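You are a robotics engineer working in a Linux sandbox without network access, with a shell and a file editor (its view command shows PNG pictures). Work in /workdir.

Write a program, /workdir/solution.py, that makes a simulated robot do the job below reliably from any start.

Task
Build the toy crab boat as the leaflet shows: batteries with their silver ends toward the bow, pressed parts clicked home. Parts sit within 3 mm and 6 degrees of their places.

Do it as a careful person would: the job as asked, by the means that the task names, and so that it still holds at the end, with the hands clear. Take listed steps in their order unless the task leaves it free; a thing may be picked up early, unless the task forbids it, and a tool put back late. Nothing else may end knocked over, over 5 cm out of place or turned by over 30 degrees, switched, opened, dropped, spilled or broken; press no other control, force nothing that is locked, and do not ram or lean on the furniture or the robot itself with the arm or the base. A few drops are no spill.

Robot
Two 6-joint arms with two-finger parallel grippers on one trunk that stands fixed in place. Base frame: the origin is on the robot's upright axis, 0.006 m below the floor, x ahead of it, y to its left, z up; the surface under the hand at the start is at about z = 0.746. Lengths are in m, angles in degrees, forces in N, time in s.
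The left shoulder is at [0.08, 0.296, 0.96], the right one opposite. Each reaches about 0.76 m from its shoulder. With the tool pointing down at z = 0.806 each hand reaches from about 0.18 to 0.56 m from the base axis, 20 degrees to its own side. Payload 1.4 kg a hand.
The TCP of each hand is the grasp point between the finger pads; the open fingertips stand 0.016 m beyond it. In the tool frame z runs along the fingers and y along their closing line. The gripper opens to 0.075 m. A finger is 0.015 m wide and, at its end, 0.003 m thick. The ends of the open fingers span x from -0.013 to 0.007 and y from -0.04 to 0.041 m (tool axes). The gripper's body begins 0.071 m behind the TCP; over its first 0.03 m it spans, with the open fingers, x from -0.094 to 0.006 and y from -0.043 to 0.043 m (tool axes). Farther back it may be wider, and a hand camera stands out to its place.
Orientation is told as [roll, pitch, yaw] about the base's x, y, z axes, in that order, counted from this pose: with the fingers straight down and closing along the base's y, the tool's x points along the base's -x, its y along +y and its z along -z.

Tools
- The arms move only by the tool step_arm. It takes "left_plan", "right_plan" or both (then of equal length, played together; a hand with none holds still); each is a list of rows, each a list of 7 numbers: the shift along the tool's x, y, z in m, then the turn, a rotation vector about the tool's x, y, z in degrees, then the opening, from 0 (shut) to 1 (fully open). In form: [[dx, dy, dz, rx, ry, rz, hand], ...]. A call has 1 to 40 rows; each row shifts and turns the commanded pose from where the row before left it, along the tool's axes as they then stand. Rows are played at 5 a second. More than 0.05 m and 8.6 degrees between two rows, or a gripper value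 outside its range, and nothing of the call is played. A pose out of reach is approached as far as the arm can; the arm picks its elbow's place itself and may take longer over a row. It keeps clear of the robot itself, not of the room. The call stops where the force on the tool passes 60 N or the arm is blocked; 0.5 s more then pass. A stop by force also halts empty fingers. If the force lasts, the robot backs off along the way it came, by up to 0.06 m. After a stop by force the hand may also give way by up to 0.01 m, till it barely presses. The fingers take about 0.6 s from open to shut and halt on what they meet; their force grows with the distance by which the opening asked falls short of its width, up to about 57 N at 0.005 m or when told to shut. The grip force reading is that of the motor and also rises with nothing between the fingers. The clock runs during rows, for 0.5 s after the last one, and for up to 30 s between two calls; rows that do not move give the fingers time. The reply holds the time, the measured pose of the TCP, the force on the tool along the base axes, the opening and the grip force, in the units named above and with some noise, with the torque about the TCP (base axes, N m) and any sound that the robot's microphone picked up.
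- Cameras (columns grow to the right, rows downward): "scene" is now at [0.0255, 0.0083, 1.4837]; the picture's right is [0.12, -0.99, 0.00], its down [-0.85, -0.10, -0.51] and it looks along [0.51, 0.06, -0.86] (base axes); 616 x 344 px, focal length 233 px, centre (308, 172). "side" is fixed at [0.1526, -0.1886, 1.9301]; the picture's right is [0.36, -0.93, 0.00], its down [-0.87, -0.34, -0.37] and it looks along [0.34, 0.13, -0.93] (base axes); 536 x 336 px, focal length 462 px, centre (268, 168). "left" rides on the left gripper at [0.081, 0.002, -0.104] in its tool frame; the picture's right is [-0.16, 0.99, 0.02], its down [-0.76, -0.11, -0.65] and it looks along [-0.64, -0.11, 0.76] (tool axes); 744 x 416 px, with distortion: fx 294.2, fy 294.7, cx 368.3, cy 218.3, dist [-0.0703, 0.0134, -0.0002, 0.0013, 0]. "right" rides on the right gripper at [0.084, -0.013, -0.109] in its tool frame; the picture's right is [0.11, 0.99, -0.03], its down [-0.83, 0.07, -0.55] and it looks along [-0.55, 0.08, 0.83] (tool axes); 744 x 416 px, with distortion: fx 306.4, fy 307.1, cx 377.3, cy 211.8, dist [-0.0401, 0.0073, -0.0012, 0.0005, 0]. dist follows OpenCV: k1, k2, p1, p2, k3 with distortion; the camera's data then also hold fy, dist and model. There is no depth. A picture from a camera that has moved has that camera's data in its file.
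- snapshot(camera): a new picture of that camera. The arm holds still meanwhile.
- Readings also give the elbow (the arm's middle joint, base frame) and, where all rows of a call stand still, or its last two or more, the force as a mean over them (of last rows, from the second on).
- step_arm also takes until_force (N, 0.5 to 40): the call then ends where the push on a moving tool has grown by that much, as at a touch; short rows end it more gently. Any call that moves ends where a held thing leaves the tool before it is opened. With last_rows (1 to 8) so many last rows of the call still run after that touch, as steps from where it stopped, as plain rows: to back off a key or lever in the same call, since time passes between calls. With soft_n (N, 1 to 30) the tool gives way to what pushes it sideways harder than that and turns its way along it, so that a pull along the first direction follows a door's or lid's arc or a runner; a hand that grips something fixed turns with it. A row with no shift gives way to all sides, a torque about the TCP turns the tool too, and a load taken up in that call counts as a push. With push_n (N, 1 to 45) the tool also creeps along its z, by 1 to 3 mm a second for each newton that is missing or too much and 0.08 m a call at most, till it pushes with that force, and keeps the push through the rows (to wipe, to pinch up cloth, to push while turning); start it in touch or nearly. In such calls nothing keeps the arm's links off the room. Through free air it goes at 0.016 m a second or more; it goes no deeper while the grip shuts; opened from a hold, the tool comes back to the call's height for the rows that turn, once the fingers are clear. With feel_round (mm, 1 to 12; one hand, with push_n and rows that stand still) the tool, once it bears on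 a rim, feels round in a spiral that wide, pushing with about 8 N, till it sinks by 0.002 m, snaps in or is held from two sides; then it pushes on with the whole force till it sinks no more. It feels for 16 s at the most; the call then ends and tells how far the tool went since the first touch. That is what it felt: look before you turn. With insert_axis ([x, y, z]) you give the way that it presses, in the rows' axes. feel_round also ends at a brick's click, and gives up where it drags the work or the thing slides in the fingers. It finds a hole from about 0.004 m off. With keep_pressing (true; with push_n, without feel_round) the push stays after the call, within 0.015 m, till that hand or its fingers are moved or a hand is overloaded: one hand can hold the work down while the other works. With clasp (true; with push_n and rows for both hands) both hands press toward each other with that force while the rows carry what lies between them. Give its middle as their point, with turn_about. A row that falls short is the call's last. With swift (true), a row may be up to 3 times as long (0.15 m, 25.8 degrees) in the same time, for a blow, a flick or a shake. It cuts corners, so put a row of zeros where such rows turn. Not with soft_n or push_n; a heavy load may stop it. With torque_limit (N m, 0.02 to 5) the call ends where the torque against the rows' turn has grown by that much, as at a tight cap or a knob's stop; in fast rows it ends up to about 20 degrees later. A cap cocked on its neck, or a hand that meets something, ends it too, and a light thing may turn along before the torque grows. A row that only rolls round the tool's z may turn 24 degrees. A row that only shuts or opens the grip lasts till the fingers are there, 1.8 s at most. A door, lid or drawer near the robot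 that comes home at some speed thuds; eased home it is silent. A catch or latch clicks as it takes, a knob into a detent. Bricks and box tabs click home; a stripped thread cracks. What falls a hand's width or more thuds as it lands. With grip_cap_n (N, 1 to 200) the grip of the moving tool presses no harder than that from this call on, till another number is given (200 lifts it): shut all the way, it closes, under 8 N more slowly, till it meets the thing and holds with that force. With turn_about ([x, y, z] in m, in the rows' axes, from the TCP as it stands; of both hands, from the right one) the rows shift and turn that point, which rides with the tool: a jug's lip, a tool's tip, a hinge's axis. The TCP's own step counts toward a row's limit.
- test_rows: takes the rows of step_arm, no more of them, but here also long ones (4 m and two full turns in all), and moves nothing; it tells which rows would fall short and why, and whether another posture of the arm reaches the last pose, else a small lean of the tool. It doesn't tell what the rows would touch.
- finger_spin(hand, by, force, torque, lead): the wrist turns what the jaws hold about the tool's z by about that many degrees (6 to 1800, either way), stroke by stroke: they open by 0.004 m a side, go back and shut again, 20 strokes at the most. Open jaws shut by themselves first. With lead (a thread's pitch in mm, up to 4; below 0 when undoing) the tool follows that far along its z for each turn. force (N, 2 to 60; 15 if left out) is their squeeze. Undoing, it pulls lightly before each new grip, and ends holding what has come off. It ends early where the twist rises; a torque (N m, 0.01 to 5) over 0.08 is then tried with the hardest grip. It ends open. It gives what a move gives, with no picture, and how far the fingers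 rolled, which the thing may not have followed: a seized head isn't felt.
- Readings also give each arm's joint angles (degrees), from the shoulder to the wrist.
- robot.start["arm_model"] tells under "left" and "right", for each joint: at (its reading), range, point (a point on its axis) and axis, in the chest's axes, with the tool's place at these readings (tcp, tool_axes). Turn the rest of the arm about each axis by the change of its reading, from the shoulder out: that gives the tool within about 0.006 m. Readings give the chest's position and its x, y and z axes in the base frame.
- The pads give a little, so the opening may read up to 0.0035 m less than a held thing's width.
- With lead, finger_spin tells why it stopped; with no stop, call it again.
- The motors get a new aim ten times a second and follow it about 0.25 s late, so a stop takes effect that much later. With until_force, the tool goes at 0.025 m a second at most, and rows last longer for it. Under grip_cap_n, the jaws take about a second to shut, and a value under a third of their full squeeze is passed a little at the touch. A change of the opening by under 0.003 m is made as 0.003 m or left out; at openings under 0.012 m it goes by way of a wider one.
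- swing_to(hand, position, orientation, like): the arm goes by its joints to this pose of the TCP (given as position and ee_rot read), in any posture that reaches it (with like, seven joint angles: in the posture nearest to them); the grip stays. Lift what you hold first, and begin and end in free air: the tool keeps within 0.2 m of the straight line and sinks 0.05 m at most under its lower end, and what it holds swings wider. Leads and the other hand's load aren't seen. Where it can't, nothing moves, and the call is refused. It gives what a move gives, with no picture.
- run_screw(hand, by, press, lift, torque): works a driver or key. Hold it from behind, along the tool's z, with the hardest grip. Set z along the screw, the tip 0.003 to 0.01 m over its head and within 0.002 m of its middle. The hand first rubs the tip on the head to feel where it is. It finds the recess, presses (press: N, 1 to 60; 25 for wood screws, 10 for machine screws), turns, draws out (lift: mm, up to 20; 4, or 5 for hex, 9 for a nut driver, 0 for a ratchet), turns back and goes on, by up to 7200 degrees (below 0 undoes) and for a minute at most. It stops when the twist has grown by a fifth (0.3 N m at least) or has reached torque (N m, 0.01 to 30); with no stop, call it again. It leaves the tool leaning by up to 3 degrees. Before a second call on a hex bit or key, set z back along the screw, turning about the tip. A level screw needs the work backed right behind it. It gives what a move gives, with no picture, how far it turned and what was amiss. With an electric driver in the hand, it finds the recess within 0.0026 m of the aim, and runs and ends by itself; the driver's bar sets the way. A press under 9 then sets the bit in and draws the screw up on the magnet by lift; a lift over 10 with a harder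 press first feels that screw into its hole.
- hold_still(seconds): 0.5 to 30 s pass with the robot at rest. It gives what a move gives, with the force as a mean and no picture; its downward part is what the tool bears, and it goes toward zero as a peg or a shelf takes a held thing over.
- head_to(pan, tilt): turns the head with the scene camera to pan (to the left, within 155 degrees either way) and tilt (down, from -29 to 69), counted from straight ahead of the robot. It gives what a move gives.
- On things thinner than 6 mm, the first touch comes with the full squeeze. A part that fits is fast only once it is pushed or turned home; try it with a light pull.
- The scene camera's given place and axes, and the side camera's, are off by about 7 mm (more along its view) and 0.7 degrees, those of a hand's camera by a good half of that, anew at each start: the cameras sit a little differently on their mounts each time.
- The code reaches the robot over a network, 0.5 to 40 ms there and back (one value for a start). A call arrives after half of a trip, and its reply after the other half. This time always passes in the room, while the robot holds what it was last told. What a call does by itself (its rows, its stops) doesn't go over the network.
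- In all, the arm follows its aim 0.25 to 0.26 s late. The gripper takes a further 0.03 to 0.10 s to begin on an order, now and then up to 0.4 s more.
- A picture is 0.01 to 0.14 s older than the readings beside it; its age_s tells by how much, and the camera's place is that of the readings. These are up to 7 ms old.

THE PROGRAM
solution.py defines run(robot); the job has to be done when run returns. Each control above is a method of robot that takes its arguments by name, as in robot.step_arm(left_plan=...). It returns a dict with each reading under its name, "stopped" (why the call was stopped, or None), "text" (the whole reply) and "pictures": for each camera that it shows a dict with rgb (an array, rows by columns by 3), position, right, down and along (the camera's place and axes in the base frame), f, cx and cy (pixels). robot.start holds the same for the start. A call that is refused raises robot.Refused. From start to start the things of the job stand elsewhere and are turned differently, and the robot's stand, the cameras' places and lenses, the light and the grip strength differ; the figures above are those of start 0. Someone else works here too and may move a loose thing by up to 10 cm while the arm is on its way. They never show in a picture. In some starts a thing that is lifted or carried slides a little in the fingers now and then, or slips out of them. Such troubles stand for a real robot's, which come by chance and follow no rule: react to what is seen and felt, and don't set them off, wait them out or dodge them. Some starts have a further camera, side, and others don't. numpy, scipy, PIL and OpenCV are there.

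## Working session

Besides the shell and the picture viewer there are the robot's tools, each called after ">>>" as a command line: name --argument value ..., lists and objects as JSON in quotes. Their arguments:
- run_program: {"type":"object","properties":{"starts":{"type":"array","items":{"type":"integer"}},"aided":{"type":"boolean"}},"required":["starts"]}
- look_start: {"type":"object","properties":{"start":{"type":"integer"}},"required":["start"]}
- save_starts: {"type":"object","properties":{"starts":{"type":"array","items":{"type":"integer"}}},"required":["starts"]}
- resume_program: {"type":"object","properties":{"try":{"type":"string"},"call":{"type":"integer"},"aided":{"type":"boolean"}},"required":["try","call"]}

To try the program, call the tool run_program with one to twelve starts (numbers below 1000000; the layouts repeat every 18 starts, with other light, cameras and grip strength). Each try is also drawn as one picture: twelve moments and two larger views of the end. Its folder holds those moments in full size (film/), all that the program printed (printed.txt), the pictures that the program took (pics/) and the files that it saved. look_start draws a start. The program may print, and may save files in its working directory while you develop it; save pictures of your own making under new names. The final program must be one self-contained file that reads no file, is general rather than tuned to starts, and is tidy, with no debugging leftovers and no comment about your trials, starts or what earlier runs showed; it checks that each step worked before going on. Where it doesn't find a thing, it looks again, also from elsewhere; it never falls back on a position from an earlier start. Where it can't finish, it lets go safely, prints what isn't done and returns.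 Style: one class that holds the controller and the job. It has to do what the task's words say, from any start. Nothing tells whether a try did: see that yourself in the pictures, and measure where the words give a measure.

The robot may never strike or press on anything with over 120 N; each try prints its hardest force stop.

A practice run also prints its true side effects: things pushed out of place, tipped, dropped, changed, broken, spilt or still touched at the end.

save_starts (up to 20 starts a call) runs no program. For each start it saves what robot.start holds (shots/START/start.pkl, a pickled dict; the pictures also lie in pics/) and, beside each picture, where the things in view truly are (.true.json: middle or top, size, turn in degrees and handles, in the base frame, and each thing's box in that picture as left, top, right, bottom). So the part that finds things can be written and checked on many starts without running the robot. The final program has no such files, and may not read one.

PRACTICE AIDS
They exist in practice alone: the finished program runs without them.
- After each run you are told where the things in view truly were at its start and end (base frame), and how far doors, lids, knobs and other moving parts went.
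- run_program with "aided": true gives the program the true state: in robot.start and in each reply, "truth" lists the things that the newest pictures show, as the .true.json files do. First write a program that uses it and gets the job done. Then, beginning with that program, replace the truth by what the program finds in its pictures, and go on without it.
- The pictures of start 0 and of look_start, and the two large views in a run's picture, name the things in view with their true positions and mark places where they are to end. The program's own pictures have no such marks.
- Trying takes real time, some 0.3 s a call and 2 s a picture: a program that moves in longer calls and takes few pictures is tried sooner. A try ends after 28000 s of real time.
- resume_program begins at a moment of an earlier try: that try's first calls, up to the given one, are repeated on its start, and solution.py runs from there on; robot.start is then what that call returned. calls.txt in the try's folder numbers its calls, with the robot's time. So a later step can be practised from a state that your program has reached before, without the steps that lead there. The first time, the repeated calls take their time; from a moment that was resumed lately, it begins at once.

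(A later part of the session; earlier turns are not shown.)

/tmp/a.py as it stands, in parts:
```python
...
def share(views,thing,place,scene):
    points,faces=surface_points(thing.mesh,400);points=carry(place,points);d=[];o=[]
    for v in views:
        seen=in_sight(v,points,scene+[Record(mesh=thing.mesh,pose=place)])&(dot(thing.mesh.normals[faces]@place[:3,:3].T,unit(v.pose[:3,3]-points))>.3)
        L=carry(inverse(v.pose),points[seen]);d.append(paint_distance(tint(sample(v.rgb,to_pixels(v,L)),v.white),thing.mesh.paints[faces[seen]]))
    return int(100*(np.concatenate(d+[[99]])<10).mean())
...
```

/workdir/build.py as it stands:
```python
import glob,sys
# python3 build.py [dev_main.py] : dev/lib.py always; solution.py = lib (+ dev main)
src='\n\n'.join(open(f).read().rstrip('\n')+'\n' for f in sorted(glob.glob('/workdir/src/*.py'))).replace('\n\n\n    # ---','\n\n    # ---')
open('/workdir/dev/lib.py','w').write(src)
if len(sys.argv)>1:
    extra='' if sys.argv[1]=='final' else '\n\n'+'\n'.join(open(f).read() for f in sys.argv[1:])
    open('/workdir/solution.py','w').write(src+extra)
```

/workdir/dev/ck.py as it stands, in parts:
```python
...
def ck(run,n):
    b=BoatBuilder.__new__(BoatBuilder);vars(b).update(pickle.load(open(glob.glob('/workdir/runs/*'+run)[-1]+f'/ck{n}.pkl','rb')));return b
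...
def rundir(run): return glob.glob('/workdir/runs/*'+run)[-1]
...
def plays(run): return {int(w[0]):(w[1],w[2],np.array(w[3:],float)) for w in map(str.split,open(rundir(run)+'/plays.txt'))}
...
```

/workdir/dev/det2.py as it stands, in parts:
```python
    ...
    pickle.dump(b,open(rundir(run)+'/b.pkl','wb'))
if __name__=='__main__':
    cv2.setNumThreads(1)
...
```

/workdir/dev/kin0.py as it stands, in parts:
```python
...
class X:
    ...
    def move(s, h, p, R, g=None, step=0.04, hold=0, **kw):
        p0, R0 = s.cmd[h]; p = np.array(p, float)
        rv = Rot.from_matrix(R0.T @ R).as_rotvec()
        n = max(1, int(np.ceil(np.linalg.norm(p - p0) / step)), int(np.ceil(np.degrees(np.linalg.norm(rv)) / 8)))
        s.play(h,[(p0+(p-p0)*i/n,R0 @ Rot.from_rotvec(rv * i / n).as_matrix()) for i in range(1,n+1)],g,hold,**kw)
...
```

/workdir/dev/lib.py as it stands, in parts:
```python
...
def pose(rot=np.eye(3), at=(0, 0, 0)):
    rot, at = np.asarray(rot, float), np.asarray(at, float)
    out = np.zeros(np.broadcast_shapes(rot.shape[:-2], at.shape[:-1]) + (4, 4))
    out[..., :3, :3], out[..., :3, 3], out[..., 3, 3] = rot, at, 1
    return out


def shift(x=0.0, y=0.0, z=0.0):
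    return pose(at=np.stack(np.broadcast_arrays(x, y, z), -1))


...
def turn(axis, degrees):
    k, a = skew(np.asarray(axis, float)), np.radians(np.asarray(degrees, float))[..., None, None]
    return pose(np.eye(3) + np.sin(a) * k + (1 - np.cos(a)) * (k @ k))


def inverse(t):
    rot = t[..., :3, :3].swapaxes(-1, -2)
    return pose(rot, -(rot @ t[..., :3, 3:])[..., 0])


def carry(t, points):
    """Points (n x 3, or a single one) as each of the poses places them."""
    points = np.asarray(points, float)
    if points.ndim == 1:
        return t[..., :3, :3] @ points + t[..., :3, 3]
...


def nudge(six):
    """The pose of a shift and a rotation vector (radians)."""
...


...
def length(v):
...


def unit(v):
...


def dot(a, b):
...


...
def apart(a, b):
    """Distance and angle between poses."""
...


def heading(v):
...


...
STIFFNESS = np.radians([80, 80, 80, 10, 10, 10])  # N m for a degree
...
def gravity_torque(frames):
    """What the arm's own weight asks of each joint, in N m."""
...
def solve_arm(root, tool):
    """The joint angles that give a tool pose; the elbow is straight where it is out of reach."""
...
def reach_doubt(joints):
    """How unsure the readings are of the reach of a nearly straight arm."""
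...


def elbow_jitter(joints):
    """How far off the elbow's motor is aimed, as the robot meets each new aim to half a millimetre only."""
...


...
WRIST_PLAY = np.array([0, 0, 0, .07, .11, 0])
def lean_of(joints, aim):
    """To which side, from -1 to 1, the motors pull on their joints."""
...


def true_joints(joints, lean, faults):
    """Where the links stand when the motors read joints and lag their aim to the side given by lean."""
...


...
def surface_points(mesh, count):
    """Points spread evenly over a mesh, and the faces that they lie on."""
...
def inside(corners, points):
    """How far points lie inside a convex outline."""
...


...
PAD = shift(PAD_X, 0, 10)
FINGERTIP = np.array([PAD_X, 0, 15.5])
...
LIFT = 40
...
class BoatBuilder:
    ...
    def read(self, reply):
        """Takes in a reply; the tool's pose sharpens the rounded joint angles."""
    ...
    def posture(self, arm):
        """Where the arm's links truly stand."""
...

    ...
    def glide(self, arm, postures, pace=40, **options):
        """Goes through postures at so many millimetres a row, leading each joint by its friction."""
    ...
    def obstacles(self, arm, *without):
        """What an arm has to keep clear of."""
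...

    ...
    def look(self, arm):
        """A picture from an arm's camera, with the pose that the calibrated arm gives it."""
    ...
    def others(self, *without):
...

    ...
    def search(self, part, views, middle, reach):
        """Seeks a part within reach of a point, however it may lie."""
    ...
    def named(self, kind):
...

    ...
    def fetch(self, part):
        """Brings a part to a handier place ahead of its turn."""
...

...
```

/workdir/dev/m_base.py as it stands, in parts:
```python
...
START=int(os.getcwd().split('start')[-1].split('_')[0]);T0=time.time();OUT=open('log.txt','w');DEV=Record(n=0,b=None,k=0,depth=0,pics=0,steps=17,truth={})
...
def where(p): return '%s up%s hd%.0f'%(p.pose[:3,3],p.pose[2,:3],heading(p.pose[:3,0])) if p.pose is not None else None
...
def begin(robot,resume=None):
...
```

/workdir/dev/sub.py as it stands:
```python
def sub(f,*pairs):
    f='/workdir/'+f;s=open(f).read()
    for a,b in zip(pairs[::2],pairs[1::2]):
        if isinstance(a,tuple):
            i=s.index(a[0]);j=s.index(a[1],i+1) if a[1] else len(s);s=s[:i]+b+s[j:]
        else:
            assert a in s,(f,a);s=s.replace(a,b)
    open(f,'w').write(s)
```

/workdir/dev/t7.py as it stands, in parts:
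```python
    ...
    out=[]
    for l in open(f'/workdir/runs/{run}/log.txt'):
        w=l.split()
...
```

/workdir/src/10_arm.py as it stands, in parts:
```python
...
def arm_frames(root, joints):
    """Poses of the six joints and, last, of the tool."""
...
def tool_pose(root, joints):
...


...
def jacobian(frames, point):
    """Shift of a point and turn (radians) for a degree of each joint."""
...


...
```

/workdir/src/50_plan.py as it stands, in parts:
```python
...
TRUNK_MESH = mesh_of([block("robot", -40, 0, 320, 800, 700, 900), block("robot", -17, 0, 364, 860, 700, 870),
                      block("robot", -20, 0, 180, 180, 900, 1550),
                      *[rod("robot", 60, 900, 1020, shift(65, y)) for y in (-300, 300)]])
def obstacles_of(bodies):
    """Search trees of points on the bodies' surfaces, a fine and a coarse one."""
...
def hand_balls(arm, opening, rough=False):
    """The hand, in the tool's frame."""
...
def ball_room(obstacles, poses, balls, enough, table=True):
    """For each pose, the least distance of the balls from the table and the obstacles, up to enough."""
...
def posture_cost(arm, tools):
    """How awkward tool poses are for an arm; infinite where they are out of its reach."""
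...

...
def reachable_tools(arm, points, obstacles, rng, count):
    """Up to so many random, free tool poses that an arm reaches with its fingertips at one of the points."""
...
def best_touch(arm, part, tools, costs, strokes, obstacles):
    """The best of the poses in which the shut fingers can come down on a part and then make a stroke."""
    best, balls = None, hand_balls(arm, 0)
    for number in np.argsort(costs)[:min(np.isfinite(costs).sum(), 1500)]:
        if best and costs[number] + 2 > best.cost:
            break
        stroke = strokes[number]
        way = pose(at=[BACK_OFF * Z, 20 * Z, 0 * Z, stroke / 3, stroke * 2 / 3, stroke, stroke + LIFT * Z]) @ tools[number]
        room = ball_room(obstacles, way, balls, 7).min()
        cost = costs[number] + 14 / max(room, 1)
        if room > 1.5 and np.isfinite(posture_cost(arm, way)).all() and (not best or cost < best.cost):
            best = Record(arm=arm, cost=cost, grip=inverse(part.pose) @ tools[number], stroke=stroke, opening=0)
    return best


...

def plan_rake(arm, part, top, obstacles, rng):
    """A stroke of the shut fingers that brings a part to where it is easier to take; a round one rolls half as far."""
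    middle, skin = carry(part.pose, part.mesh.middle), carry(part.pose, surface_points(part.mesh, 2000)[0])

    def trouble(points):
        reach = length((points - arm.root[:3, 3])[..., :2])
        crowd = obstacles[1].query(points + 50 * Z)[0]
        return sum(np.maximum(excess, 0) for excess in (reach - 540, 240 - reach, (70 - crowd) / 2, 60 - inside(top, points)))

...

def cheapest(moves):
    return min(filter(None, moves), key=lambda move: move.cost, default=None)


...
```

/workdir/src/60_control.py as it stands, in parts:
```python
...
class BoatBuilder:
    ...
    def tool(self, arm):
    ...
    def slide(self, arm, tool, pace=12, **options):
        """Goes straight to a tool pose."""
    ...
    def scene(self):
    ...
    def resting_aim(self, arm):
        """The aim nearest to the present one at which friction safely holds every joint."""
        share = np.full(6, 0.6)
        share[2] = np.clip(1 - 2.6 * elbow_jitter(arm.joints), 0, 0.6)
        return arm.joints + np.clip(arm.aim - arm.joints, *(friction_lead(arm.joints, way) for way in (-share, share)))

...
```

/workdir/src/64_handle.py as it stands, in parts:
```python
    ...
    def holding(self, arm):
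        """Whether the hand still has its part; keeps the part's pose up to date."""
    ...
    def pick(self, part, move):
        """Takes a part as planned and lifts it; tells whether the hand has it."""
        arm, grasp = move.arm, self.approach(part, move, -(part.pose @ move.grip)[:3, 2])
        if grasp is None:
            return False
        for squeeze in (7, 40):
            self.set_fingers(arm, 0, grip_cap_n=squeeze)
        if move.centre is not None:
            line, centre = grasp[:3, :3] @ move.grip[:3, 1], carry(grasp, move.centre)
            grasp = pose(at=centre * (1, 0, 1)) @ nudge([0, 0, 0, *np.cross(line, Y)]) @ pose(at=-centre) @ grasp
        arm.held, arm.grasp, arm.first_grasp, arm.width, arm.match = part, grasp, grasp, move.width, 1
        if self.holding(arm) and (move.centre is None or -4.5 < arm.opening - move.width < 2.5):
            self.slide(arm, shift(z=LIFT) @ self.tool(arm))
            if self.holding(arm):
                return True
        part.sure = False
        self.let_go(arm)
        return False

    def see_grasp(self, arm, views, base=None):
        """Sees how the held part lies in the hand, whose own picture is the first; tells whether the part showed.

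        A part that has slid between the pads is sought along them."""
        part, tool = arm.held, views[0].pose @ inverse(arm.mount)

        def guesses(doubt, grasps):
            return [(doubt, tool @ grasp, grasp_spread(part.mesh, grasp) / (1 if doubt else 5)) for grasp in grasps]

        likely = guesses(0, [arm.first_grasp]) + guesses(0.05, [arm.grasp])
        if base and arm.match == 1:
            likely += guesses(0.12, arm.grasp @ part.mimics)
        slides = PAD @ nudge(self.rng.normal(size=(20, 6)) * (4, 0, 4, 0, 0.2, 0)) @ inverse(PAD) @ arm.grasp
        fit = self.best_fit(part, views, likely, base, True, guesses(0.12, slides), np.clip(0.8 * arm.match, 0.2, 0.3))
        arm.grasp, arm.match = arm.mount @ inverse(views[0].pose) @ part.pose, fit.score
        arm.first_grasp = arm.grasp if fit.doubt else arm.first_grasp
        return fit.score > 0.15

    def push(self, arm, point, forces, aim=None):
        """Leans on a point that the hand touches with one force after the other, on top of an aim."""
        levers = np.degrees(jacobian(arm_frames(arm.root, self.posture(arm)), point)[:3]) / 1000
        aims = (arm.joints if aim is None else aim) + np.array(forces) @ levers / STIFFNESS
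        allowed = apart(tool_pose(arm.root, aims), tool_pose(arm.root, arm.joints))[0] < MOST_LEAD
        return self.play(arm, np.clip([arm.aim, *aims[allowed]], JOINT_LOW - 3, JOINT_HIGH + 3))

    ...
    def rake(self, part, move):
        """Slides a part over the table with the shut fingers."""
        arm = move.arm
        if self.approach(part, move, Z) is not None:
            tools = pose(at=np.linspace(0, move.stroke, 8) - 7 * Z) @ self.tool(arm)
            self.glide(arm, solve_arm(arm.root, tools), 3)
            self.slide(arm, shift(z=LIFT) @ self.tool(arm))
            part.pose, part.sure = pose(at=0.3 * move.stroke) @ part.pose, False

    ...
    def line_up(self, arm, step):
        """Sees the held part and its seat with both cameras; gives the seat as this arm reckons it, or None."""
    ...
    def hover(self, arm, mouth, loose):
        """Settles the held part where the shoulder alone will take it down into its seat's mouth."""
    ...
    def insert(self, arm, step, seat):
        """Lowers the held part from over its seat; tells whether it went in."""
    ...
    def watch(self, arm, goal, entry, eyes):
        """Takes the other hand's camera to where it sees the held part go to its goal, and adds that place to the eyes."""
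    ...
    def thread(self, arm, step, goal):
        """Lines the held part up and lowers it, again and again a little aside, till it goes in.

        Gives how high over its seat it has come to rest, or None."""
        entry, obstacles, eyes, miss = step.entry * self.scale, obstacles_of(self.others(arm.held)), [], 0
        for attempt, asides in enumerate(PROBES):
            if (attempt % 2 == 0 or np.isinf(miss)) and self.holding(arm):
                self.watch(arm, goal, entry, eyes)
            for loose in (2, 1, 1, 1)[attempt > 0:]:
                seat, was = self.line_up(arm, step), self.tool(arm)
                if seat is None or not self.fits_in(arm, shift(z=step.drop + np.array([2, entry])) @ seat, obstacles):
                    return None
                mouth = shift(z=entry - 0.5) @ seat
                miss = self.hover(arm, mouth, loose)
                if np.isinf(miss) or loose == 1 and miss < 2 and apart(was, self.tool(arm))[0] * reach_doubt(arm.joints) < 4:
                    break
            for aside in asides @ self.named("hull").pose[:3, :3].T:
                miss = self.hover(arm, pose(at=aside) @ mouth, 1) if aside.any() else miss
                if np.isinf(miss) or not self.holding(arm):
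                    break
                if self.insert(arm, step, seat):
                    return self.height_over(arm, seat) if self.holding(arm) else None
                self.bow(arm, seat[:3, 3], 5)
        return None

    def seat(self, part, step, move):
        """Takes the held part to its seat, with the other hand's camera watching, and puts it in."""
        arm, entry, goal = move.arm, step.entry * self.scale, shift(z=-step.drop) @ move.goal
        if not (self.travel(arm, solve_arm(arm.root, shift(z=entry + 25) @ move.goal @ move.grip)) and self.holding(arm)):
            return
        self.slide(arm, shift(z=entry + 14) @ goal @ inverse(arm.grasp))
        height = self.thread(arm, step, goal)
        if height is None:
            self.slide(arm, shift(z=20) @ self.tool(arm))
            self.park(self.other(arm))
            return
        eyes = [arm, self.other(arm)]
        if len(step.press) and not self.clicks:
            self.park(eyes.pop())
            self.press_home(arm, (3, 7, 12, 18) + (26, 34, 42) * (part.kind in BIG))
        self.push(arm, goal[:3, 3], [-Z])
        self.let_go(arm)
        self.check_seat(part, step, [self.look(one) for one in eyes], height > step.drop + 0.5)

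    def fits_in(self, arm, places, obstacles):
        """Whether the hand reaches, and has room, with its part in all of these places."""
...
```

```bash
cd /workdir/dev && sed -n 1,39p ../src/10_arm.py | grep -v "^$"; grep -n "def true_joints" -B6 -A8 ../src/*.py | cut -d- -f3- | cut -c1-140 | head -24; cat > t12.py <<'EOF'
from ck import *
import re
def rows(run):
    P=plays(run);d=rundir(run);L=open(d+'/log.txt').read().split('\n');k=None
    for l in L:
        m=re.search(r'^ *(\d+).* pick (\D+) \[.*(left|right).*to\[(.*)\]',l)
        if m: b=ck(run,int(m[1]));k=m[2];a=b.arms[m[3]];to=np.array(m[4].split(),float)
        m=re.search(r'^ *(\d+).*inserted (\w+) \[(.*)\] entry (.*)',l)
        if m and k!='deck':
            n=int(m[1]);j=n
            while P[j][0]!='bow': j-=1
            v=P[j][2];T=lambda q,aim:tool_pose(a.root,true_joints(q,lean_of(q,aim),a.faults))
            T0,T1,T2=T(v[:6],v[6:12]),T(v[12:18],v[18:24]),T(P[n][2][12:18],P[n][2][18:24])
            pt=to+float(m[4])*Z;loc=carry(inverse(T1),pt);R=turn(Z,heading(pt-a.root[:3,3]))[:3,:3]
            fr=arm_frames(a.root,v[:6]+a.faults[0]);J=jacobian(fr,pt)[:3,1];d1=pt-carry(T0,loc);ex=(d1-J*d1[2]/J[2])@R
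            yield Record(n=n,k=k,ok=m[2]=='True',dz=d1[2],ex=ex,after=(carry(T2,loc)-pt)@R,dq=v[12:18]-v[:6],dl=lean_of(v[12:18],v[18:24])-lean_of(v[:6],v[6:12]),off=np.array(m[3].split(),float),q=v[:6],a=a)
if __name__=='__main__':
  np.set_printoptions(precision=1)
  for run in sys.argv[1:]:
    for r in rows(run):
        if r.k not in('creel','mast'): print(re.sub(' +',' ',' '.join(map(str,(r.n,r.k[:5],'+' if r.ok else 'x','dz%.1f'%r.dz,'ex',r.ex[:2],'aft',r.after,'dq',r.dq[2:],'q3 %.0f'%r.q[2])))))
EOF
python3 t12.py 041_start53 041_start41
```

```text
# ---------------------------------------------------------------- the arms
SIDE = {"left": 1, "right": -1}
JOINT_AXES = np.array([Z, Y, Y, Y, X, Z])
JOINT_ZEROS = (0, 0, -90, -90, 0, 0)
LINKS = ((0, 0, 0), (20, 0, 0), (0, 0, 264), (245, 0, 60), (0, 0, -74), (0, 0, 0))
TOOL = pose(np.diag([-1.0, 1.0, -1.0]), (-44, 0, -166.3))
JOINT_LOW = np.array([-110, -60, 26, -86, -84, -116])
JOINT_HIGH = np.array([110, 115, 168, 86, 84, 116])
STIFFNESS = np.radians([80, 80, 80, 10, 10, 10])  # N m for a degree
MOST_LEAD = 240  # an arm that falls farther short of its aim is stopped as blocked
FRICTION = np.array([[.37, .47, .34, .64, .62, .58], [0, .098, .13, .5, .8, 0], [0, -.02, -.03, 0, -.3, 0]])
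def arm_root(hand):
    return shift(60, 300 * SIDE[hand], 960)
def mirrored(hand, joints):
    """A posture of the left arm, for either arm."""
    s = SIDE[hand]
    return np.asarray(joints, float) * [s, 1, 1, 1, s, s]
def arm_frames(root, joints):
    """Poses of the six joints and, last, of the tool."""
    joints = np.asarray(joints, float)
    frame, frames = root, []
    for j in range(6):
        step = turn(JOINT_AXES[j], joints[..., j] + JOINT_ZEROS[j])
        step[..., :3, 3] = LINKS[j]
        frame = frame @ step
        frames.append(frame)
    return np.stack(frames + [frame @ TOOL], -3)
def tool_pose(root, joints):
    return arm_frames(root, joints)[..., 6, :, :]

def lean_of(joints, aim):
    """To which side, from -1 to 1, the motors pull on their joints."""
    return np.tanh((aim - joints) / 0.3)


../src/20_camera.py:66:def true_joints(joints, lean, faults):
    """Where the links stand when the motors read joints and lag their aim to the side given by lean."""
    torque = gravity_torque(arm_frames(np.eye(4), joints))
    return joints + faults[0] + faults[1] * torque + faults[2] * lean + WRIST_PLAY * np.tanh(torque / .03)


def finger_mask(views):
    """Leaves out what is dark in nearly all pictures of one hand's camera."""
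    dark = np.percentile([view.rgb.max(2) for view in views], 80, axis=0) < 110
130 balla x dz-3.1 ex [0.7 0.1] aft [ 0.4 0.2 -0.3] dq [ 0. -0.2 -0. -0. ] q3 67
136 balla + dz-9.6 ex [0.5 0.1] aft [0. 0. 0.] dq [ 0.1 -0.1 0. -0.2] q3 68
169 motor + dz-7.4 ex [ 0.8 -0.8] aft [ 0.6 -0.8 -2.2] dq [ 0.2 -0.3 -0.1 0.1] q3 39
215 batte + dz-6.8 ex [-0.1 -0.8] aft [ 1.4 1. -1.6] dq [-0. 0.1 -0. 0. ] q3 46
1075 drum x dz-2.5 ex [1. 0.3] aft [ 0.7 -0.1 -0. ] dq [-0. -0.2 0. -0. ] q3 51
1078 drum + dz-7.6 ex [-0.6 0.1] aft [ 0.2 -0.2 -11.2] dq [ 0.5 -0.2 0.1 -0. ] q3 51
1137 hatch x dz-3.8 ex [ 0.4 -1.2] aft [-0.6 -0.1 -3. ] dq [ 0.9 -0.7 -0.1 -0.1] q3 32
1144 hatch x dz-5.5 ex [ 0.1 -0.6] aft [ 0.2 -0.3 -0.2] dq [-0.3 0.2 0. 0. ] q3 33
1157 hatch x dz-7.1 ex [ 2.1 -0.5] aft [-0.3 -0.5 -0.3] dq [-1.2 0.3 0. 0.1] q3 31
1170 hatch x dz-11.9 ex [ 0.6 -1. ] aft [ 0.7 0.6 -0.6] dq [-1.1 0.5 0.1 -0. ] q3 22
1183 hatch x dz-3.4 ex [ 0.2 -1.5] aft [ 0.5 2.2 -2.9] dq [ 1.8 -1.1 0.1 -0.1] q3 17
1257 hatch + dz-7.0 ex [-1.5 0. ] aft [ 1.3 0.3 -5.1] dq [0.1 0.3 0. 0. ] q3 50
1295 ring + dz-7.9 ex [-0.8 -0.1] aft [ -3.2 -0.2 -12.2] dq [ 0.3 -0. 0. -0. ] q3 44
1416 wheel + dz-9.3 ex [ 1. -0.6] aft [-0.2 1. -7.5] dq [ 0.5 -0.5 0.1 -0. ] q3 41
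1447 roof + dz-9.6 ex [1.8 0.3] aft [0. 0. 0.] dq [ 0.3 -0.5 0.1 0.1] q3 51
1500 red l + dz-6.3 ex [0.3 0.5] aft [ 1.7 -0.1 -1.2] dq [ 0. -0.2 -0. 0.1] q3 99
1550 green x dz-3.5 ex [ 0. -0.2] aft [-0. -0.4 -1.4] dq [ 0. -0.1 -0.3 0. ] q3 74
1555 green x dz-3.8 ex [-0.3 0.8] aft [-0.1 -0.7 -0.7] dq [ 0.1 -0. -0.2 0.2] q3 74
1566 green + dz-3.9 ex [-0.5 -0.9] aft [ 0.7 -0.8 -1.1] dq [ 0.1 0. -0. -0.2] q3 74
1612 stack x dz-2.8 ex [0.2 0.3] aft [ 0.7 0.3 -0.1] dq [ 0.1 -0.1 0.1 -0. ] q3 53
1620 stack x dz-3.3 ex [1.6 0.6] aft [ 0.7 0. -0.8] dq [ 0.2 -0.5 0.2 0. ] q3 52
1630 stack x dz-3.1 ex [ 0.1 -0.1] aft [0.7 0.3 0. ] dq [ 0.2 -0.2 -0. 0. ] q3 52
1640 stack x dz-3.4 ex [ 0.2 -0.4] aft [ 0.2 0.3 -0.4] dq [ 0. -0.1 0.1 -0. ] q3 53
1653 stack x dz-6.2 ex [ 0.2 -0.3] aft [ 0.6 -0.4 0. ] dq [ 0.2 -0.2 0.1 0. ] q3 53
1666 stack x dz-3.7 ex [ 0.2 -0.9] aft [ 0.3 0.3 -0.5] dq [ 0.1 -0.1 -0. -0. ] q3 53
1679 stack x dz-4.9 ex [-0.1 -0.1] aft [-0. -0.6 -1.3] dq [ 0.1 -0. -0.1 -0. ] q3 53
1691 stack x dz-4.6 ex [1.2 0.1] aft [ 0.2 0.8 -0.7] dq [ 0.1 -0.3 0.1 0. ] q3 53
1703 stack x dz-3.0 ex [0.5 0.4] aft [ 0.4 0.1 -0.4] dq [ 0.1 -0.2 0.2 0.1] q3 53
1717 stack + dz-5.1 ex [ 1. -0.6] aft [ -1.6 0.7 -13.9] dq [ 0.1 -0.2 -0. -0. ] q3 53
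220 balla x dz-1.1 ex [0.8 0.2] aft [ 0.7 0.3 -0.2] dq [ 0. -0.2 0. -0. ] q3 47
231 balla x dz-4.9 ex [0.9 0.3] aft [-0.1 0.1 -0.4] dq [ 0.2 -0.3 0. -0. ] q3 48
239 balla x dz-2.6 ex [1.1 0. ] aft [-0.1 -0.1 -0.6] dq [ 0.1 -0.3 -0. -0. ] q3 50
249 balla x dz-1.2 ex [0.2 0.4] aft [ 0.1 0. -0.3] dq [ 0. -0.1 0.1 -0. ] q3 51
256 balla x dz-4.8 ex [-1.1 0.5] aft [-0.1 -0.2 -0.6] dq [ 0.6 -0.2 0.2 0.1] q3 51
265 balla x dz-2.0 ex [1.5 0.2] aft [ 0.4 0.1 -0.2] dq [ 0.1 -0.3 0.1 0. ] q3 52
272 balla + dz-7.5 ex [0.8 1.2] aft [ 0. 0. -0.] dq [ 0.1 -0.2 0.2 -0. ] q3 52
323 motor + dz-9.3 ex [1.4 0. ] aft [ 1. -0.6 -0.4] dq [-0. -0.3 -0.1 0. ] q3 42
408 batte + dz-8.3 ex [0.7 0.5] aft [ 0.4 -0.1 -2.9] dq [ 0. -0.2 0.1 0.1] q3 58
486 batte + dz-11.0 ex [0.9 0.6] aft [ 1. 0.1 -1.1] dq [ 0. -0.2 0.3 0. ] q3 54
536 rudde x dz-3.8 ex [ 1.2 -0.2] aft [0.5 0.1 0.3] dq [-0. -0.3 -0.1 0. ] q3 45
545 rudde x dz-3.0 ex [-0.3 0.1] aft [ 0.1 -0. -0.2] dq [-0.1 0.1 -0. 0. ] q3 44
549 rudde + dz-10.5 ex [-0.7 0. ] aft [ -0.7 -0.1 -14.4] dq [-0. 0.2 0.1 0.1] q3 43
901 drum + dz-6.7 ex [0.1 0. ] aft [ 0.1 -0.3 -11.3] dq [ 0.1 -0.1 0. -0. ] q3 95
941 hatch x dz-4.2 ex [-0. -0.3] aft [ 0.6 -0.1 0.3] dq [-0. 0. -0. -0.] q3 51
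954 hatch x dz-4.6 ex [ 0. -0.8] aft [ 0.4 0.4 -0.2] dq [-0.3 0.3 0. -0. ] q3 51
964 hatch x dz-5.4 ex [ 0.7 -0.5] aft [-0. -0. 0.] dq [-0.2 0.1 0. -0. ] q3 51
976 hatch + dz-10.7 ex [ 0. -0.6] aft [-0. 0. -0.] dq [-0.2 0.2 -0. -0.1] q3 51
1011 ring + dz-6.9 ex [0.6 0.2] aft [-0.2 -0.1 -9.6] dq [-0. -0.1 0. -0. ] q3 52
1104 wheel + dz-6.1 ex [-0.1 0. ] aft [ -0.5 -0.1 -13. ] dq [ 0.1 -0.1 0. -0. ] q3 60
1154 roof + dz-8.7 ex [0.2 0.3] aft [ 0.7 -0.6 -0.4] dq [ 0.1 -0.1 0. -0.1] q3 43
1224 red l + dz-6.0 ex [0.2 0.3] aft [ 1.3 -1.1 -1. ] dq [ 0. -0.1 -0. 0. ] q3 99
1282 green x dz-3.6 ex [ 0.9 -0. ] aft [-0. -0.4 -0.3] dq [ 0.1 -0.4 0.1 -0.1] q3 79
1291 green + dz-4.5 ex [-0.4 -0.2] aft [ 0.4 -0.9 -1.6] dq [0.1 0. 0. 0. ] q3 79
1329 stack x dz-4.2 ex [0.3 0.5] aft [ 0.4 0. -0.6] dq [ 0.1 -0.1 -0.1 0. ] q3 78
1335 stack + dz-6.3 ex [0.1 0.4] aft [-0.2 -0.6 -8.5] dq [ 0. -0. -0. -0.] q3 77
```

```bash
cd /workdir/dev && cat > t13.py <<'EOF'
from ck import *
R=[]
for d in sorted(glob.glob('/workdir/runs/0[34]*'))[-14:]:
    try: P=plays(d[14:])
    except Exception: continue
    for n,(k,h,v) in P.items():
        if k=='bow' and v[19]-v[1]>0 and n-1 in P and P[n-1][0]=='settle' and v[2]>40:
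            u=P[n-1][2];R.append((v[:6],v[6:12]-v[:6],v[18:24]-v[:6],v[12:18]-v[:6],u[12:18]-u[:6],gravity_torque(arm_frames(np.eye(4),v[:6]))))
q,l0,l1,dq,prev,tq=map(np.array,zip(*R));print(len(q))
np.set_printoptions(precision=2)
for j in (0,2,3,4,5):
    print('J',j+1,'sd',dq[:,j].std().round(2))
    for lo,hi in ((-2,-.6),(-.6,-.45),(-.45,-.3),(-.3,-.1),(-.1,.1),(.1,.3),(.3,.45),(.45,2)):
        m=(l1[:,j]>lo)&(l1[:,j]<=hi)
        if m.sum()>4: print('   lead',lo,hi,m.sum(),'dq %.2f +- %.2f'%(dq[m,j].mean(),dq[m,j].std()),end=';')
    print()
A=np.c_[np.ones(len(q)),l1[:,3],dq[:,2],prev[:,3],tq[:,3],dq[:,1]];c=np.linalg.lstsq(A,dq[:,3])[0];print(c,(A@c-dq[:,3]).std())
print(ck('041_start53',227).arms['right'].faults,WRIST_PLAY)
EOF
python3 t13.py
```

```text
202
J 1 sd 0.16
   lead -0.3 -0.1 82 dq 0.00 +- 0.03;   lead -0.1 0.1 34 dq -0.00 +- 0.04;   lead 0.1 0.3 86 dq -0.08 +- 0.23;
J 3 sd 0.26
   lead -2 -0.6 5 dq -0.03 +- 0.10;   lead -0.6 -0.45 6 dq 0.02 +- 0.11;   lead -0.45 -0.3 15 dq 0.05 +- 0.15;   lead -0.3 -0.1 92 dq 0.03 +- 0.23;   lead -0.1 0.1 32 dq -0.10 +- 0.46;   lead 0.1 0.3 37 dq 0.07 +- 0.17;   lead 0.3 0.45 15 dq 0.06 +- 0.08;
J 4 sd 0.27
   lead -2 -0.6 8 dq -0.10 +- 0.19;   lead -0.6 -0.45 41 dq -0.09 +- 0.37;   lead -0.45 -0.3 47 dq -0.05 +- 0.36;   lead -0.3 -0.1 33 dq -0.12 +- 0.17;   lead -0.1 0.1 15 dq -0.06 +- 0.16;   lead 0.1 0.3 12 dq -0.02 +- 0.10;   lead 0.3 0.45 23 dq 0.00 +- 0.10;   lead 0.45 2 23 dq 0.11 +- 0.15;
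J 5 sd 0.34
   lead -0.6 -0.45 22 dq -0.10 +- 0.12;   lead -0.45 -0.3 77 dq 0.18 +- 0.52;   lead 0.1 0.3 9 dq -0.02 +- 0.05;   lead 0.3 0.45 70 dq 0.03 +- 0.07;   lead 0.45 2 17 dq 0.01 +- 0.04;
J 6 sd 0.13
   lead -0.45 -0.3 96 dq 0.02 +- 0.18;   lead -0.3 -0.1 5 dq -0.01 +- 0.02;   lead 0.1 0.3 12 dq 0.01 +- 0.04;   lead 0.3 0.45 88 dq 0.03 +- 0.07;
[ 0.09  0.15 -0.87  0.04 -0.11 -0.09] 0.13080141811656676
[[-0.96  0.63 -0.28  2.22 -0.45 -1.35]
 [ 0.    0.05  0.04  0.45  0.79  0.3 ]
 [-0.15 -0.08 -0.04 -0.07 -0.03 -0.09]
 [-1.13  0.54  9.54 -0.   -0.    0.  ]
 [ 0.36 -1.62 -1.24 -0.    0.   -0.  ]] [0.   0.   0.   0.07 0.11 0.  ]
```

```bash
cd /workdir && cat > /tmp/e1.py <<'EOF'
import sys;sys.path.insert(0,'/workdir/dev')
from sub import sub
sub('src/60_control.py','''        share = np.full(6, 0.6)
        share[2] = np.clip(1 - 2.6 * elbow_jitter(arm.joints), 0, 0.6)
''','''        share = np.array([0.6, 0.6, np.clip(1 - 2.6 * elbow_jitter(arm.joints), 0, 0.6), 0.35, 0.45, 0.6])
''')
sub('src/64_handle.py',
'''            self.slide(arm, shift(z=LIFT) @ self.tool(arm))
            if self.holding(arm):
                return True
''','''            opening = arm.opening
            self.slide(arm, shift(z=LIFT) @ self.tool(arm))
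            if self.holding(arm):
                if abs(arm.opening - opening) > 0.5:
                    self.see_grasp(arm, [self.look(arm)])
                    arm.match = 1
                return True
''',
'''        slides = PAD @ nudge(self.rng.normal(size=(20, 6)) * (4, 0, 4, 0, 0.2, 0)) @ inverse(PAD) @ arm.grasp
''','''        sags = pose(at=np.outer(np.arange(5, min(part.mesh.radius, 45), 5), -unit(tool[2, :3] * (1, 0, 1))))
        slides = PAD @ nudge(self.rng.normal(size=(20, 6)) * (4, 0, 4, 0, 0.2, 0)) @ inverse(PAD)
        slides = np.vstack([sags, slides]) @ arm.grasp
''',
('            if (attempt % 2 == 0 or np.isinf(miss))','                if self.insert(arm, step, seat):'),
'''            if (attempt % 2 == 0 or miss > 10) and self.holding(arm):
                self.watch(arm, goal, entry, eyes)
            for loose in (2, 1, 1, 1)[attempt > 0:]:
                seat, was = self.line_up(arm, step), self.tool(arm)
                if seat is None or not self.fits_in(arm, shift(z=step.drop + np.array([2, entry])) @ seat, obstacles):
                    return None
                mouth = shift(z=entry - 0.5) @ seat
                if apart(seat, was @ arm.grasp)[1] > 2.5:
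                    self.slide(arm, shift(z=9) @ mouth @ inverse(arm.grasp), 4)
                miss = self.hover(arm, mouth, loose)
                far, turned = apart(was, self.tool(arm))
                if np.isinf(miss) or loose == 1 and miss < 2 and far * reach_doubt(arm.joints) < 4 and turned < 3:
                    break
            for aside in asides @ self.named("hull").pose[:3, :3].T:
                miss = self.hover(arm, pose(at=aside) @ mouth, 1) if aside.any() else miss
                if miss > 10 or not self.holding(arm):
                    break
''',
'shift(z=entry + 25) @ move.goal @ move.grip)) and','shift(z=entry + 25) @ move.goal @ inverse(arm.grasp))) and')
EOF
python3 /tmp/e1.py && python3 build.py && cd dev && cat > t14.py <<'EOF'
from ck import *
import re
for run in sys.argv[1:]:
    P=plays(run)
    for l in open(rundir(run)+'/log.txt'):
        m=re.search(r'^ *(\d+).* RAKE (\D+) (left|right) c\S+ \[(.*?)\] \[(.*?)\]',l)
        if not m: continue
        n=int(m[1]);b=ck(run,n);a=b.arms[m[3]];at=np.array(m[5].split(),float);s=unit(np.r_[np.array(m[4].split(),float),0]);p=min(b.scene(),key=lambda t:length(t.pose[:3,3]-at));mid=carry(p.pose,p.mesh.middle)*(1,1,0)
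        R=np.stack([s,np.cross(Z,s),Z],1);sk=(carry(p.pose,p.mesh.corners)-mid)@R;out=[]
        for j in range(n+1,n+25):
            if j in P and P[j][1]==a.hand:
                v=P[j][2];T=tool_pose(a.root,true_joints(v[12:18],lean_of(v[12:18],v[18:24]),a.faults));out.append((j,P[j][0],(carry(T,FINGERTIP)-mid)@R,v[24:27]@R,v[14],T))
        i=next(i for i in range(1,len(out)) if out[i][1]=='glide' and out[i][2][0]-out[i-1][2][0]>8 and out[i][2][2]<25)
        T=out[i-1][5];print(re.sub(' +',' ','%d %s rear %.0f start %s F%s q3 %.0f end %s F%s z%s x%s'%(n,m[2][:4],sk[:,0].min(),out[i-1][2],out[i-1][3].round(),out[i-1][4],out[i][2],out[i][3].round(),T[:3,2]@R,T[:3,0]@R)))
EOF
python3 t14.py 041_start53 041_start41 040_start29
```

```text
227 batt rear -25 start [ 9.2 2.1 18.9] F[1. 1. 1.] q3 30 end [73.2 3.8 10.3] F[-3. -5. -2.] z[-0.8 -0.2 -0.6] x[-0.3 1. 0. ]
249 batt rear -25 start [21.4 0.5 18.2] F[1. 1. 1.] q3 39 end [71.5 1.9 9.8] F[-3. -5. -2.] z[-0.8 -0.2 -0.6] x[-0.3 1. 0. ]
270 batt rear -26 start [21.4 -2.8 18. ] F[-2. -2. 0.] q3 35 end [60.8 -2. 9.6] F[-4. -5. -2.] z[-0.8 -0. -0.6] x[ 0.2 0.9 -0.4]
290 batt rear -25 start [12.2 -4.5 17.1] F[-0. 1. 1.] q3 41 end [61.4 -4.2 8.7] F[-3. -6. -4.] z[-0.8 -0.2 -0.6] x[-0.4 0.9 0.1]
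308 batt rear -25 start [22.5 -4.3 18.8] F[-1. 0. 1.] q3 36 end [71.6 -3.8 9.7] F[-3. -5. -3.] z[-0.7 -0.3 -0.7] x[-0.4 0.9 -0. ]
331 batt rear -26 start [11.7 -3.6 17.3] F[-0. -2. 0.] q3 28 end [81.5 -2.5 8.4] F[-1. -6. -2.] z[-0.6 -0.4 -0.7] x[-0.4 0.9 -0.1]
350 batt rear -25 start [21.4 2. 18.3] F[1. 3. 2.] q3 39 end [35.4 2. 10.8] F[-3. -6. -3.] z[-0.9 -0.1 -0.4] x[-0. 1. -0.2]
368 batt rear -25 start [21.3 -7.4 15.5] F[3. 2. 2.] q3 41 end [35.4 -6.7 7.6] F[-3. -5. -3.] z[-0.8 -0.2 -0.6] x[-0.3 0.9 0.1]
388 batt rear -25 start [18.4 -5.2 19.4] F[ 0. 0. -0.] q3 37 end [37.5 -4.5 11.7] F[-4. -6. -3.] z[-0.8 -0.1 -0.6] x[-0.2 1. 0.1]
406 batt rear -25 start [13.9 -2.3 16.7] F[-0. -0. 1.] q3 39 end [22.9 -1.7 16.2] F[-5. -6. -2.] z[-0.8 -0.2 -0.6] x[-0.2 1. 0.1]
430 batt rear -25 start [24.7 -7.6 16.3] F[2. 3. 2.] q3 43 end [39.5 -7.3 8.1] F[-3. -6. -3.] z[-0.8 -0.2 -0.6] x[-0.4 0.9 0.2]
447 batt rear -26 start [11.2 -2.1 20. ] F[0. 6. 2.] q3 30 end [81. -0.7 10.6] F[ 0. -7. -2.] z[-0.8 -0.4 -0.5] x[-0.2 0.9 -0.3]
70 ball rear -31 start [14.6 6. 22.5] F[ 1. -2. 3.] q3 39 end [84.8 6. 15.9] F[-2. 7. -2.] z[-0.3 0.6 -0.8] x[ 0. -0.8 -0.6]
87 ball rear -31 start [-33.7 4.3 19.7] F[ 1. -4. 1.] q3 31 end [30.6 7.8 22.2] F[-2. 7. -1.] z[-0.6 0.5 -0.6] x[-0.2 -0.9 -0.5]
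109 ball rear -31 start [-36.9 9.4 17.8] F[-0. 2. 1.] q3 38 end [15.9 11.5 20.9] F[-2. 7. -1.] z[-0.7 0.5 -0.6] x[-0.4 -0.9 -0.3]
126 ball rear -30 start [-33.6 9.9 21.3] F[-0. 1. 0.] q3 30 end [23.1 13. 24.3] F[-2. -5. 2.] z[-0.5 0.5 -0.6] x[-0.2 -0.8 -0.5]
615 drum rear -24 start [ 7.2 -2.3 22.2] F[3. 2. 2.] q3 40 end [77.7 -3.2 13.7] F[-4. -3. -3.] z[-0.6 -0.7 -0.5] x[-0.7 0.7 -0. ]
635 drum rear -24 start [ 9.3 3.1 19.8] F[1. 2. 2.] q3 51 end [80.1 2.1 11.9] F[-3. -4. -3.] z[-0.5 -0.7 -0.5] x[ 0.9 -0.5 -0.1]
669 drum rear -24 start [ 8.3 -1.3 22.3] F[ 0. -1. 1.] q3 40 end [79.7 -1.7 13.5] F[-2. -6. -2.] z[-0.2 -0.8 -0.5] x[ 1. -0.2 -0. ]
703 drum rear -24 start [ 6.3 0.3 23.4] F[-0. -1. 1.] q3 56 end [78.9 1.9 15. ] F[-3. 3. -3.] z[-0.5 0.7 -0.5] x[-0.8 -0.6 0. ]
```

```bash
cd /workdir && cp -r src /tmp/src_bak4 && cat > /tmp/e1.py <<'EOF'
import sys;sys.path.insert(0,'/workdir/dev')
from sub import sub
sub('src/50_plan.py',
('def plan_rake','def cheapest'),
'''def rake_strokes(arm, middle, skin, top, obstacles):
    """For all directions, the free stroke that makes a part easiest to take, and what is gained by it."""

    def trouble(points):
        reach = length((points - arm.root[:3, 3])[..., :2])
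        crowd = obstacles[1].query(points + 50 * Z)[0]
        return sum(np.maximum(excess, 0) for excess in (reach - 540, 240 - reach, 70 - crowd, 60 - inside(top, points)))

    strokes = turn(Z, np.arange(0, 360, 10))[:, None, :3, 0] * np.arange(0, 71, 5)[:, None]
    upper = skin[skin[:, 2] > skin[:, 2].min() + 5][::100]
    room = obstacles[0].query(upper + strokes[:, :, None], distance_upper_bound=9)[0].min(2)
    gains = (trouble(middle) - trouble(middle + strokes) + length(strokes) / 10) * np.cumprod(room > min(room[0, 0] - 1, 8), 1)
    return strokes[np.arange(len(strokes)), gains.argmax(1)], gains.max(1)


def plan_rake(arm, part, top, obstacles, rng):
    """A stroke of the shut fingers that brings a part to where it is easier to take.

    They hook behind it if they can; otherwise they bear on its top."""
    middle, skin = carry(part.pose, part.mesh.middle), carry(part.pose, surface_points(part.mesh, 20000)[0])
    strokes, gains = rake_strokes(arm, middle, skin, top, obstacles)
    tools = reachable_tools(arm, rng.normal(skin, (8, 8, 4)), obstacles, rng, 15000)
    if gains.max() < 3 or not len(tools):
        return None
    chosen = rng.choice(len(gains), len(tools), p=gains ** 2 / (gains @ gains))
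    strokes, gains, ways = strokes[chosen], gains[chosen], unit(strokes[chosen])
    balls, across, relief = hand_balls(arm, 0), np.cross(Z, ways), np.zeros((300, 300))
    balls = balls[balls[:, 2] > -45]
    bottoms = carry(tools, balls[:, :3]) - np.outer(balls[:, 3], Z)

    def cells(points):
        return tuple(np.moveaxis(np.clip(points - middle + 150, 0, 299).astype(int), -1, 0)[:2])

    def rises(ahead, aside=0):
        """How far each ball has to rise to be clear of the part and the table, with the fingers shifted so far."""
        return relief[cells(bottoms + (ahead * ways + aside * across)[:, None])] - bottoms[..., 2]

    np.maximum.at(relief, cells(skin), skin[:, 2])
    relief = cv2.dilate(relief, np.ones((3, 3)))
    rest, floor = np.maximum(rises(0), rises(3)).max(1), -bottoms[..., 2].min(1)
    beside = np.array([np.maximum(rises(8, aside), rises(16, aside)).max(1) for aside in (-3, 3)])
    grip = 0.3 + 0.7 * np.clip((beside.min(0) - rest) / 5, 0, 1)
    touching = bottoms[np.arange(len(tools)), rises(10).argmax(1)]
    tools = shift(z=rest + 0.5) @ tools
    costs = (posture_cost(arm, tools) / 4 + (dot(touching - middle, across) / 4) ** 2 + np.ptp(beside, axis=0) ** 2 / 2
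             - 3 * np.sqrt(gains) * grip)
    move = best_touch(arm, part, tools, np.where(beside.min(0) > floor + 4, costs, np.inf), strokes, obstacles)
    if move:
        move.grip = inverse(part.pose) @ shift(z=3) @ part.pose @ move.grip
    return move


''',
'min(np.isfinite(costs).sum(), 1500)]:','min(np.isfinite(costs).sum(), 5000)]:',
'''    best, balls = None, hand_balls(arm, 0)
''','''    best, balls = None, hand_balls(arm, 0)
    costs = np.where(ball_room(obstacles, tools, balls, 2) > 1.5, costs, np.inf)
''')
sub('src/64_handle.py',
('    def push(self','        allowed = apart('),
'''    def force_lead(self, arm, point, forces):
        """How far the aim has to be ahead of the joints for the hand to lean on a point with each force."""
        levers = np.degrees(jacobian(arm_frames(arm.root, self.posture(arm)), point)[:3]) / 1000
        return np.array(forces) @ levers / STIFFNESS

    def push(self, arm, point, forces, aim=None):
        """Leans on a point that the hand touches with one force after the other, on top of an aim."""
        aims = (arm.joints if aim is None else aim) + self.force_lead(arm, point, forces)
''',
('            tools = pose(at=np.linspace(0, move.stroke, 8) - 7','    # ------'),
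'''            start, tip = self.tool(arm), carry(self.tool(arm), FINGERTIP)
            forces = np.outer(np.arange(8) > 0, unit(move.stroke)) - 2.5 * Z
            postures = solve_arm(arm.root, pose(at=np.linspace(0, move.stroke, 8) - 3 * Z) @ start)
            self.glide(arm, postures + self.force_lead(arm, tip, forces), 3)
            gone = (carry(self.tool(arm), FINGERTIP) - tip) * (1, 1, 0)
            self.slide(arm, shift(z=LIFT) @ self.tool(arm))
            part.pose, part.sure = pose(at=0.7 * gone) @ part.pose, False

''')
EOF
python3 /tmp/e1.py && python3 build.py && cd dev && cat > t15.py <<'EOF'
from ck import *
import re
for run,n,k in (('041_start53',227,'battery'),('041_start53',368,'battery'),('041_start41',70,'ballast'),('040_start29',615,'drum')):
    b=ck(run,n);b.trunk.mesh=TRUNK_MESH;p=max([t for t in b.things if t.kind==k and not t.fitted],key=lambda t:t.pose[0,3]);o=obstacles_of(b.others(p)+[b.trunk])
    for i in range(2):
        t=time.time();m=cheapest(plan_rake(a,p,b.top,o,b.rng) for a in b.arms.values())
        if not m: print(k,None);continue
        s=unit(m.stroke);R=np.stack([s,np.cross(Z,s),Z],1);T=p.pose@m.grip;mid=carry(p.pose,p.mesh.middle)*(1,1,0)
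        print(re.sub(' +',' ','%s %s c%.1f %s rear %.0f tip %s z%s x%s %s %.0fs'%(k,m.arm.hand,m.cost,m.stroke[:2],((carry(p.pose,p.mesh.corners)-mid)@s).min(),(carry(T,FINGERTIP)-mid)@R,T[:3,2]@R,T[:3,0]@R,solve_arm(m.arm.root,T).round(),time.time()-t)))
EOF
python3 t15.py
```

```text
battery left c0.3 [-22.5 39. ] rear -26 tip [15.6 -3.1 20.1] z[-0.8 -0.1 -0.6] x[-0.2 1. 0.1] [-12. 86. 35. 16. -33. 71.] 5s
battery left c-1.1 [ 0. 45.] rear -26 tip [20.4 1.8 19.6] z[-0.6 -0.5 -0.6] x[-0.7 0.7 0. ] [-13. 83. 40. 14. -28. 67.] 4s
battery left c2.8 [-6.8 18.8] rear -25 tip [17.7 -2.3 21. ] z[-0.9 -0.1 -0.5] x[ 0. 1. -0.3] [-11. 88. 35. 10. -45. 41.] 5s
battery left c0.6 [-6.1 34.5] rear -26 tip [16.9 0.4 20.8] z[-0.9 -0.2 -0.4] x[-0.2 1. -0.2] [-10. 89. 35. 8. -47. 46.] 4s
ballast right c-1.6 [ 12.2 -68.9] rear -30 tip [19.7 5.4 24.2] z[-0.3 0.6 -0.7] x[-0.1 -0.8 -0.6] [ 17. 76. 41. 22. 12. -13.] 7s
ballast right c-1.7 [ 12.2 -68.9] rear -30 tip [23.8 3.3 24.3] z[-0.3 0.6 -0.7] x[-0.1 -0.8 -0.6] [ 17. 74. 45. 20. 13. -14.] 7s
drum left c-13.6 [-60.6 35. ] rear -21 tip [-9.4 -8.5 22.6] z[-0.8 -0.4 -0.4] x[-0.4 0.9 -0. ] [-18. 92. 31. -9. 10. 92.] 2s
drum left c-9.4 [-45. 53.6] rear -24 tip [ 1.3 -9.1 25.1] z[-0.8 -0.5 -0.3] x[-0.5 0.8 -0.3] [-16. 89. 39. -17. 1. 74.] 2s
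```

```bash
cd /workdir && cat > dev/m_r.py <<'EOF'
def run(robot):
    b=begin(robot)
    for k in {17:['battery'],5:['ballast'],11:['drum'],9:['drum','motor']}[START%18]:
        p=max([t for t in b.things if t.kind==k and t.pose is not None],key=lambda t:t.pose[0,3]);P('=====',k)
        for i in range(7):
            if not b.fetch(p) or p.pose[0,3]<600: break
        P('=====',k,True)
EOF
python3 build.py dev/m_base.py dev/m_r.py
```

```text
(no output)
```

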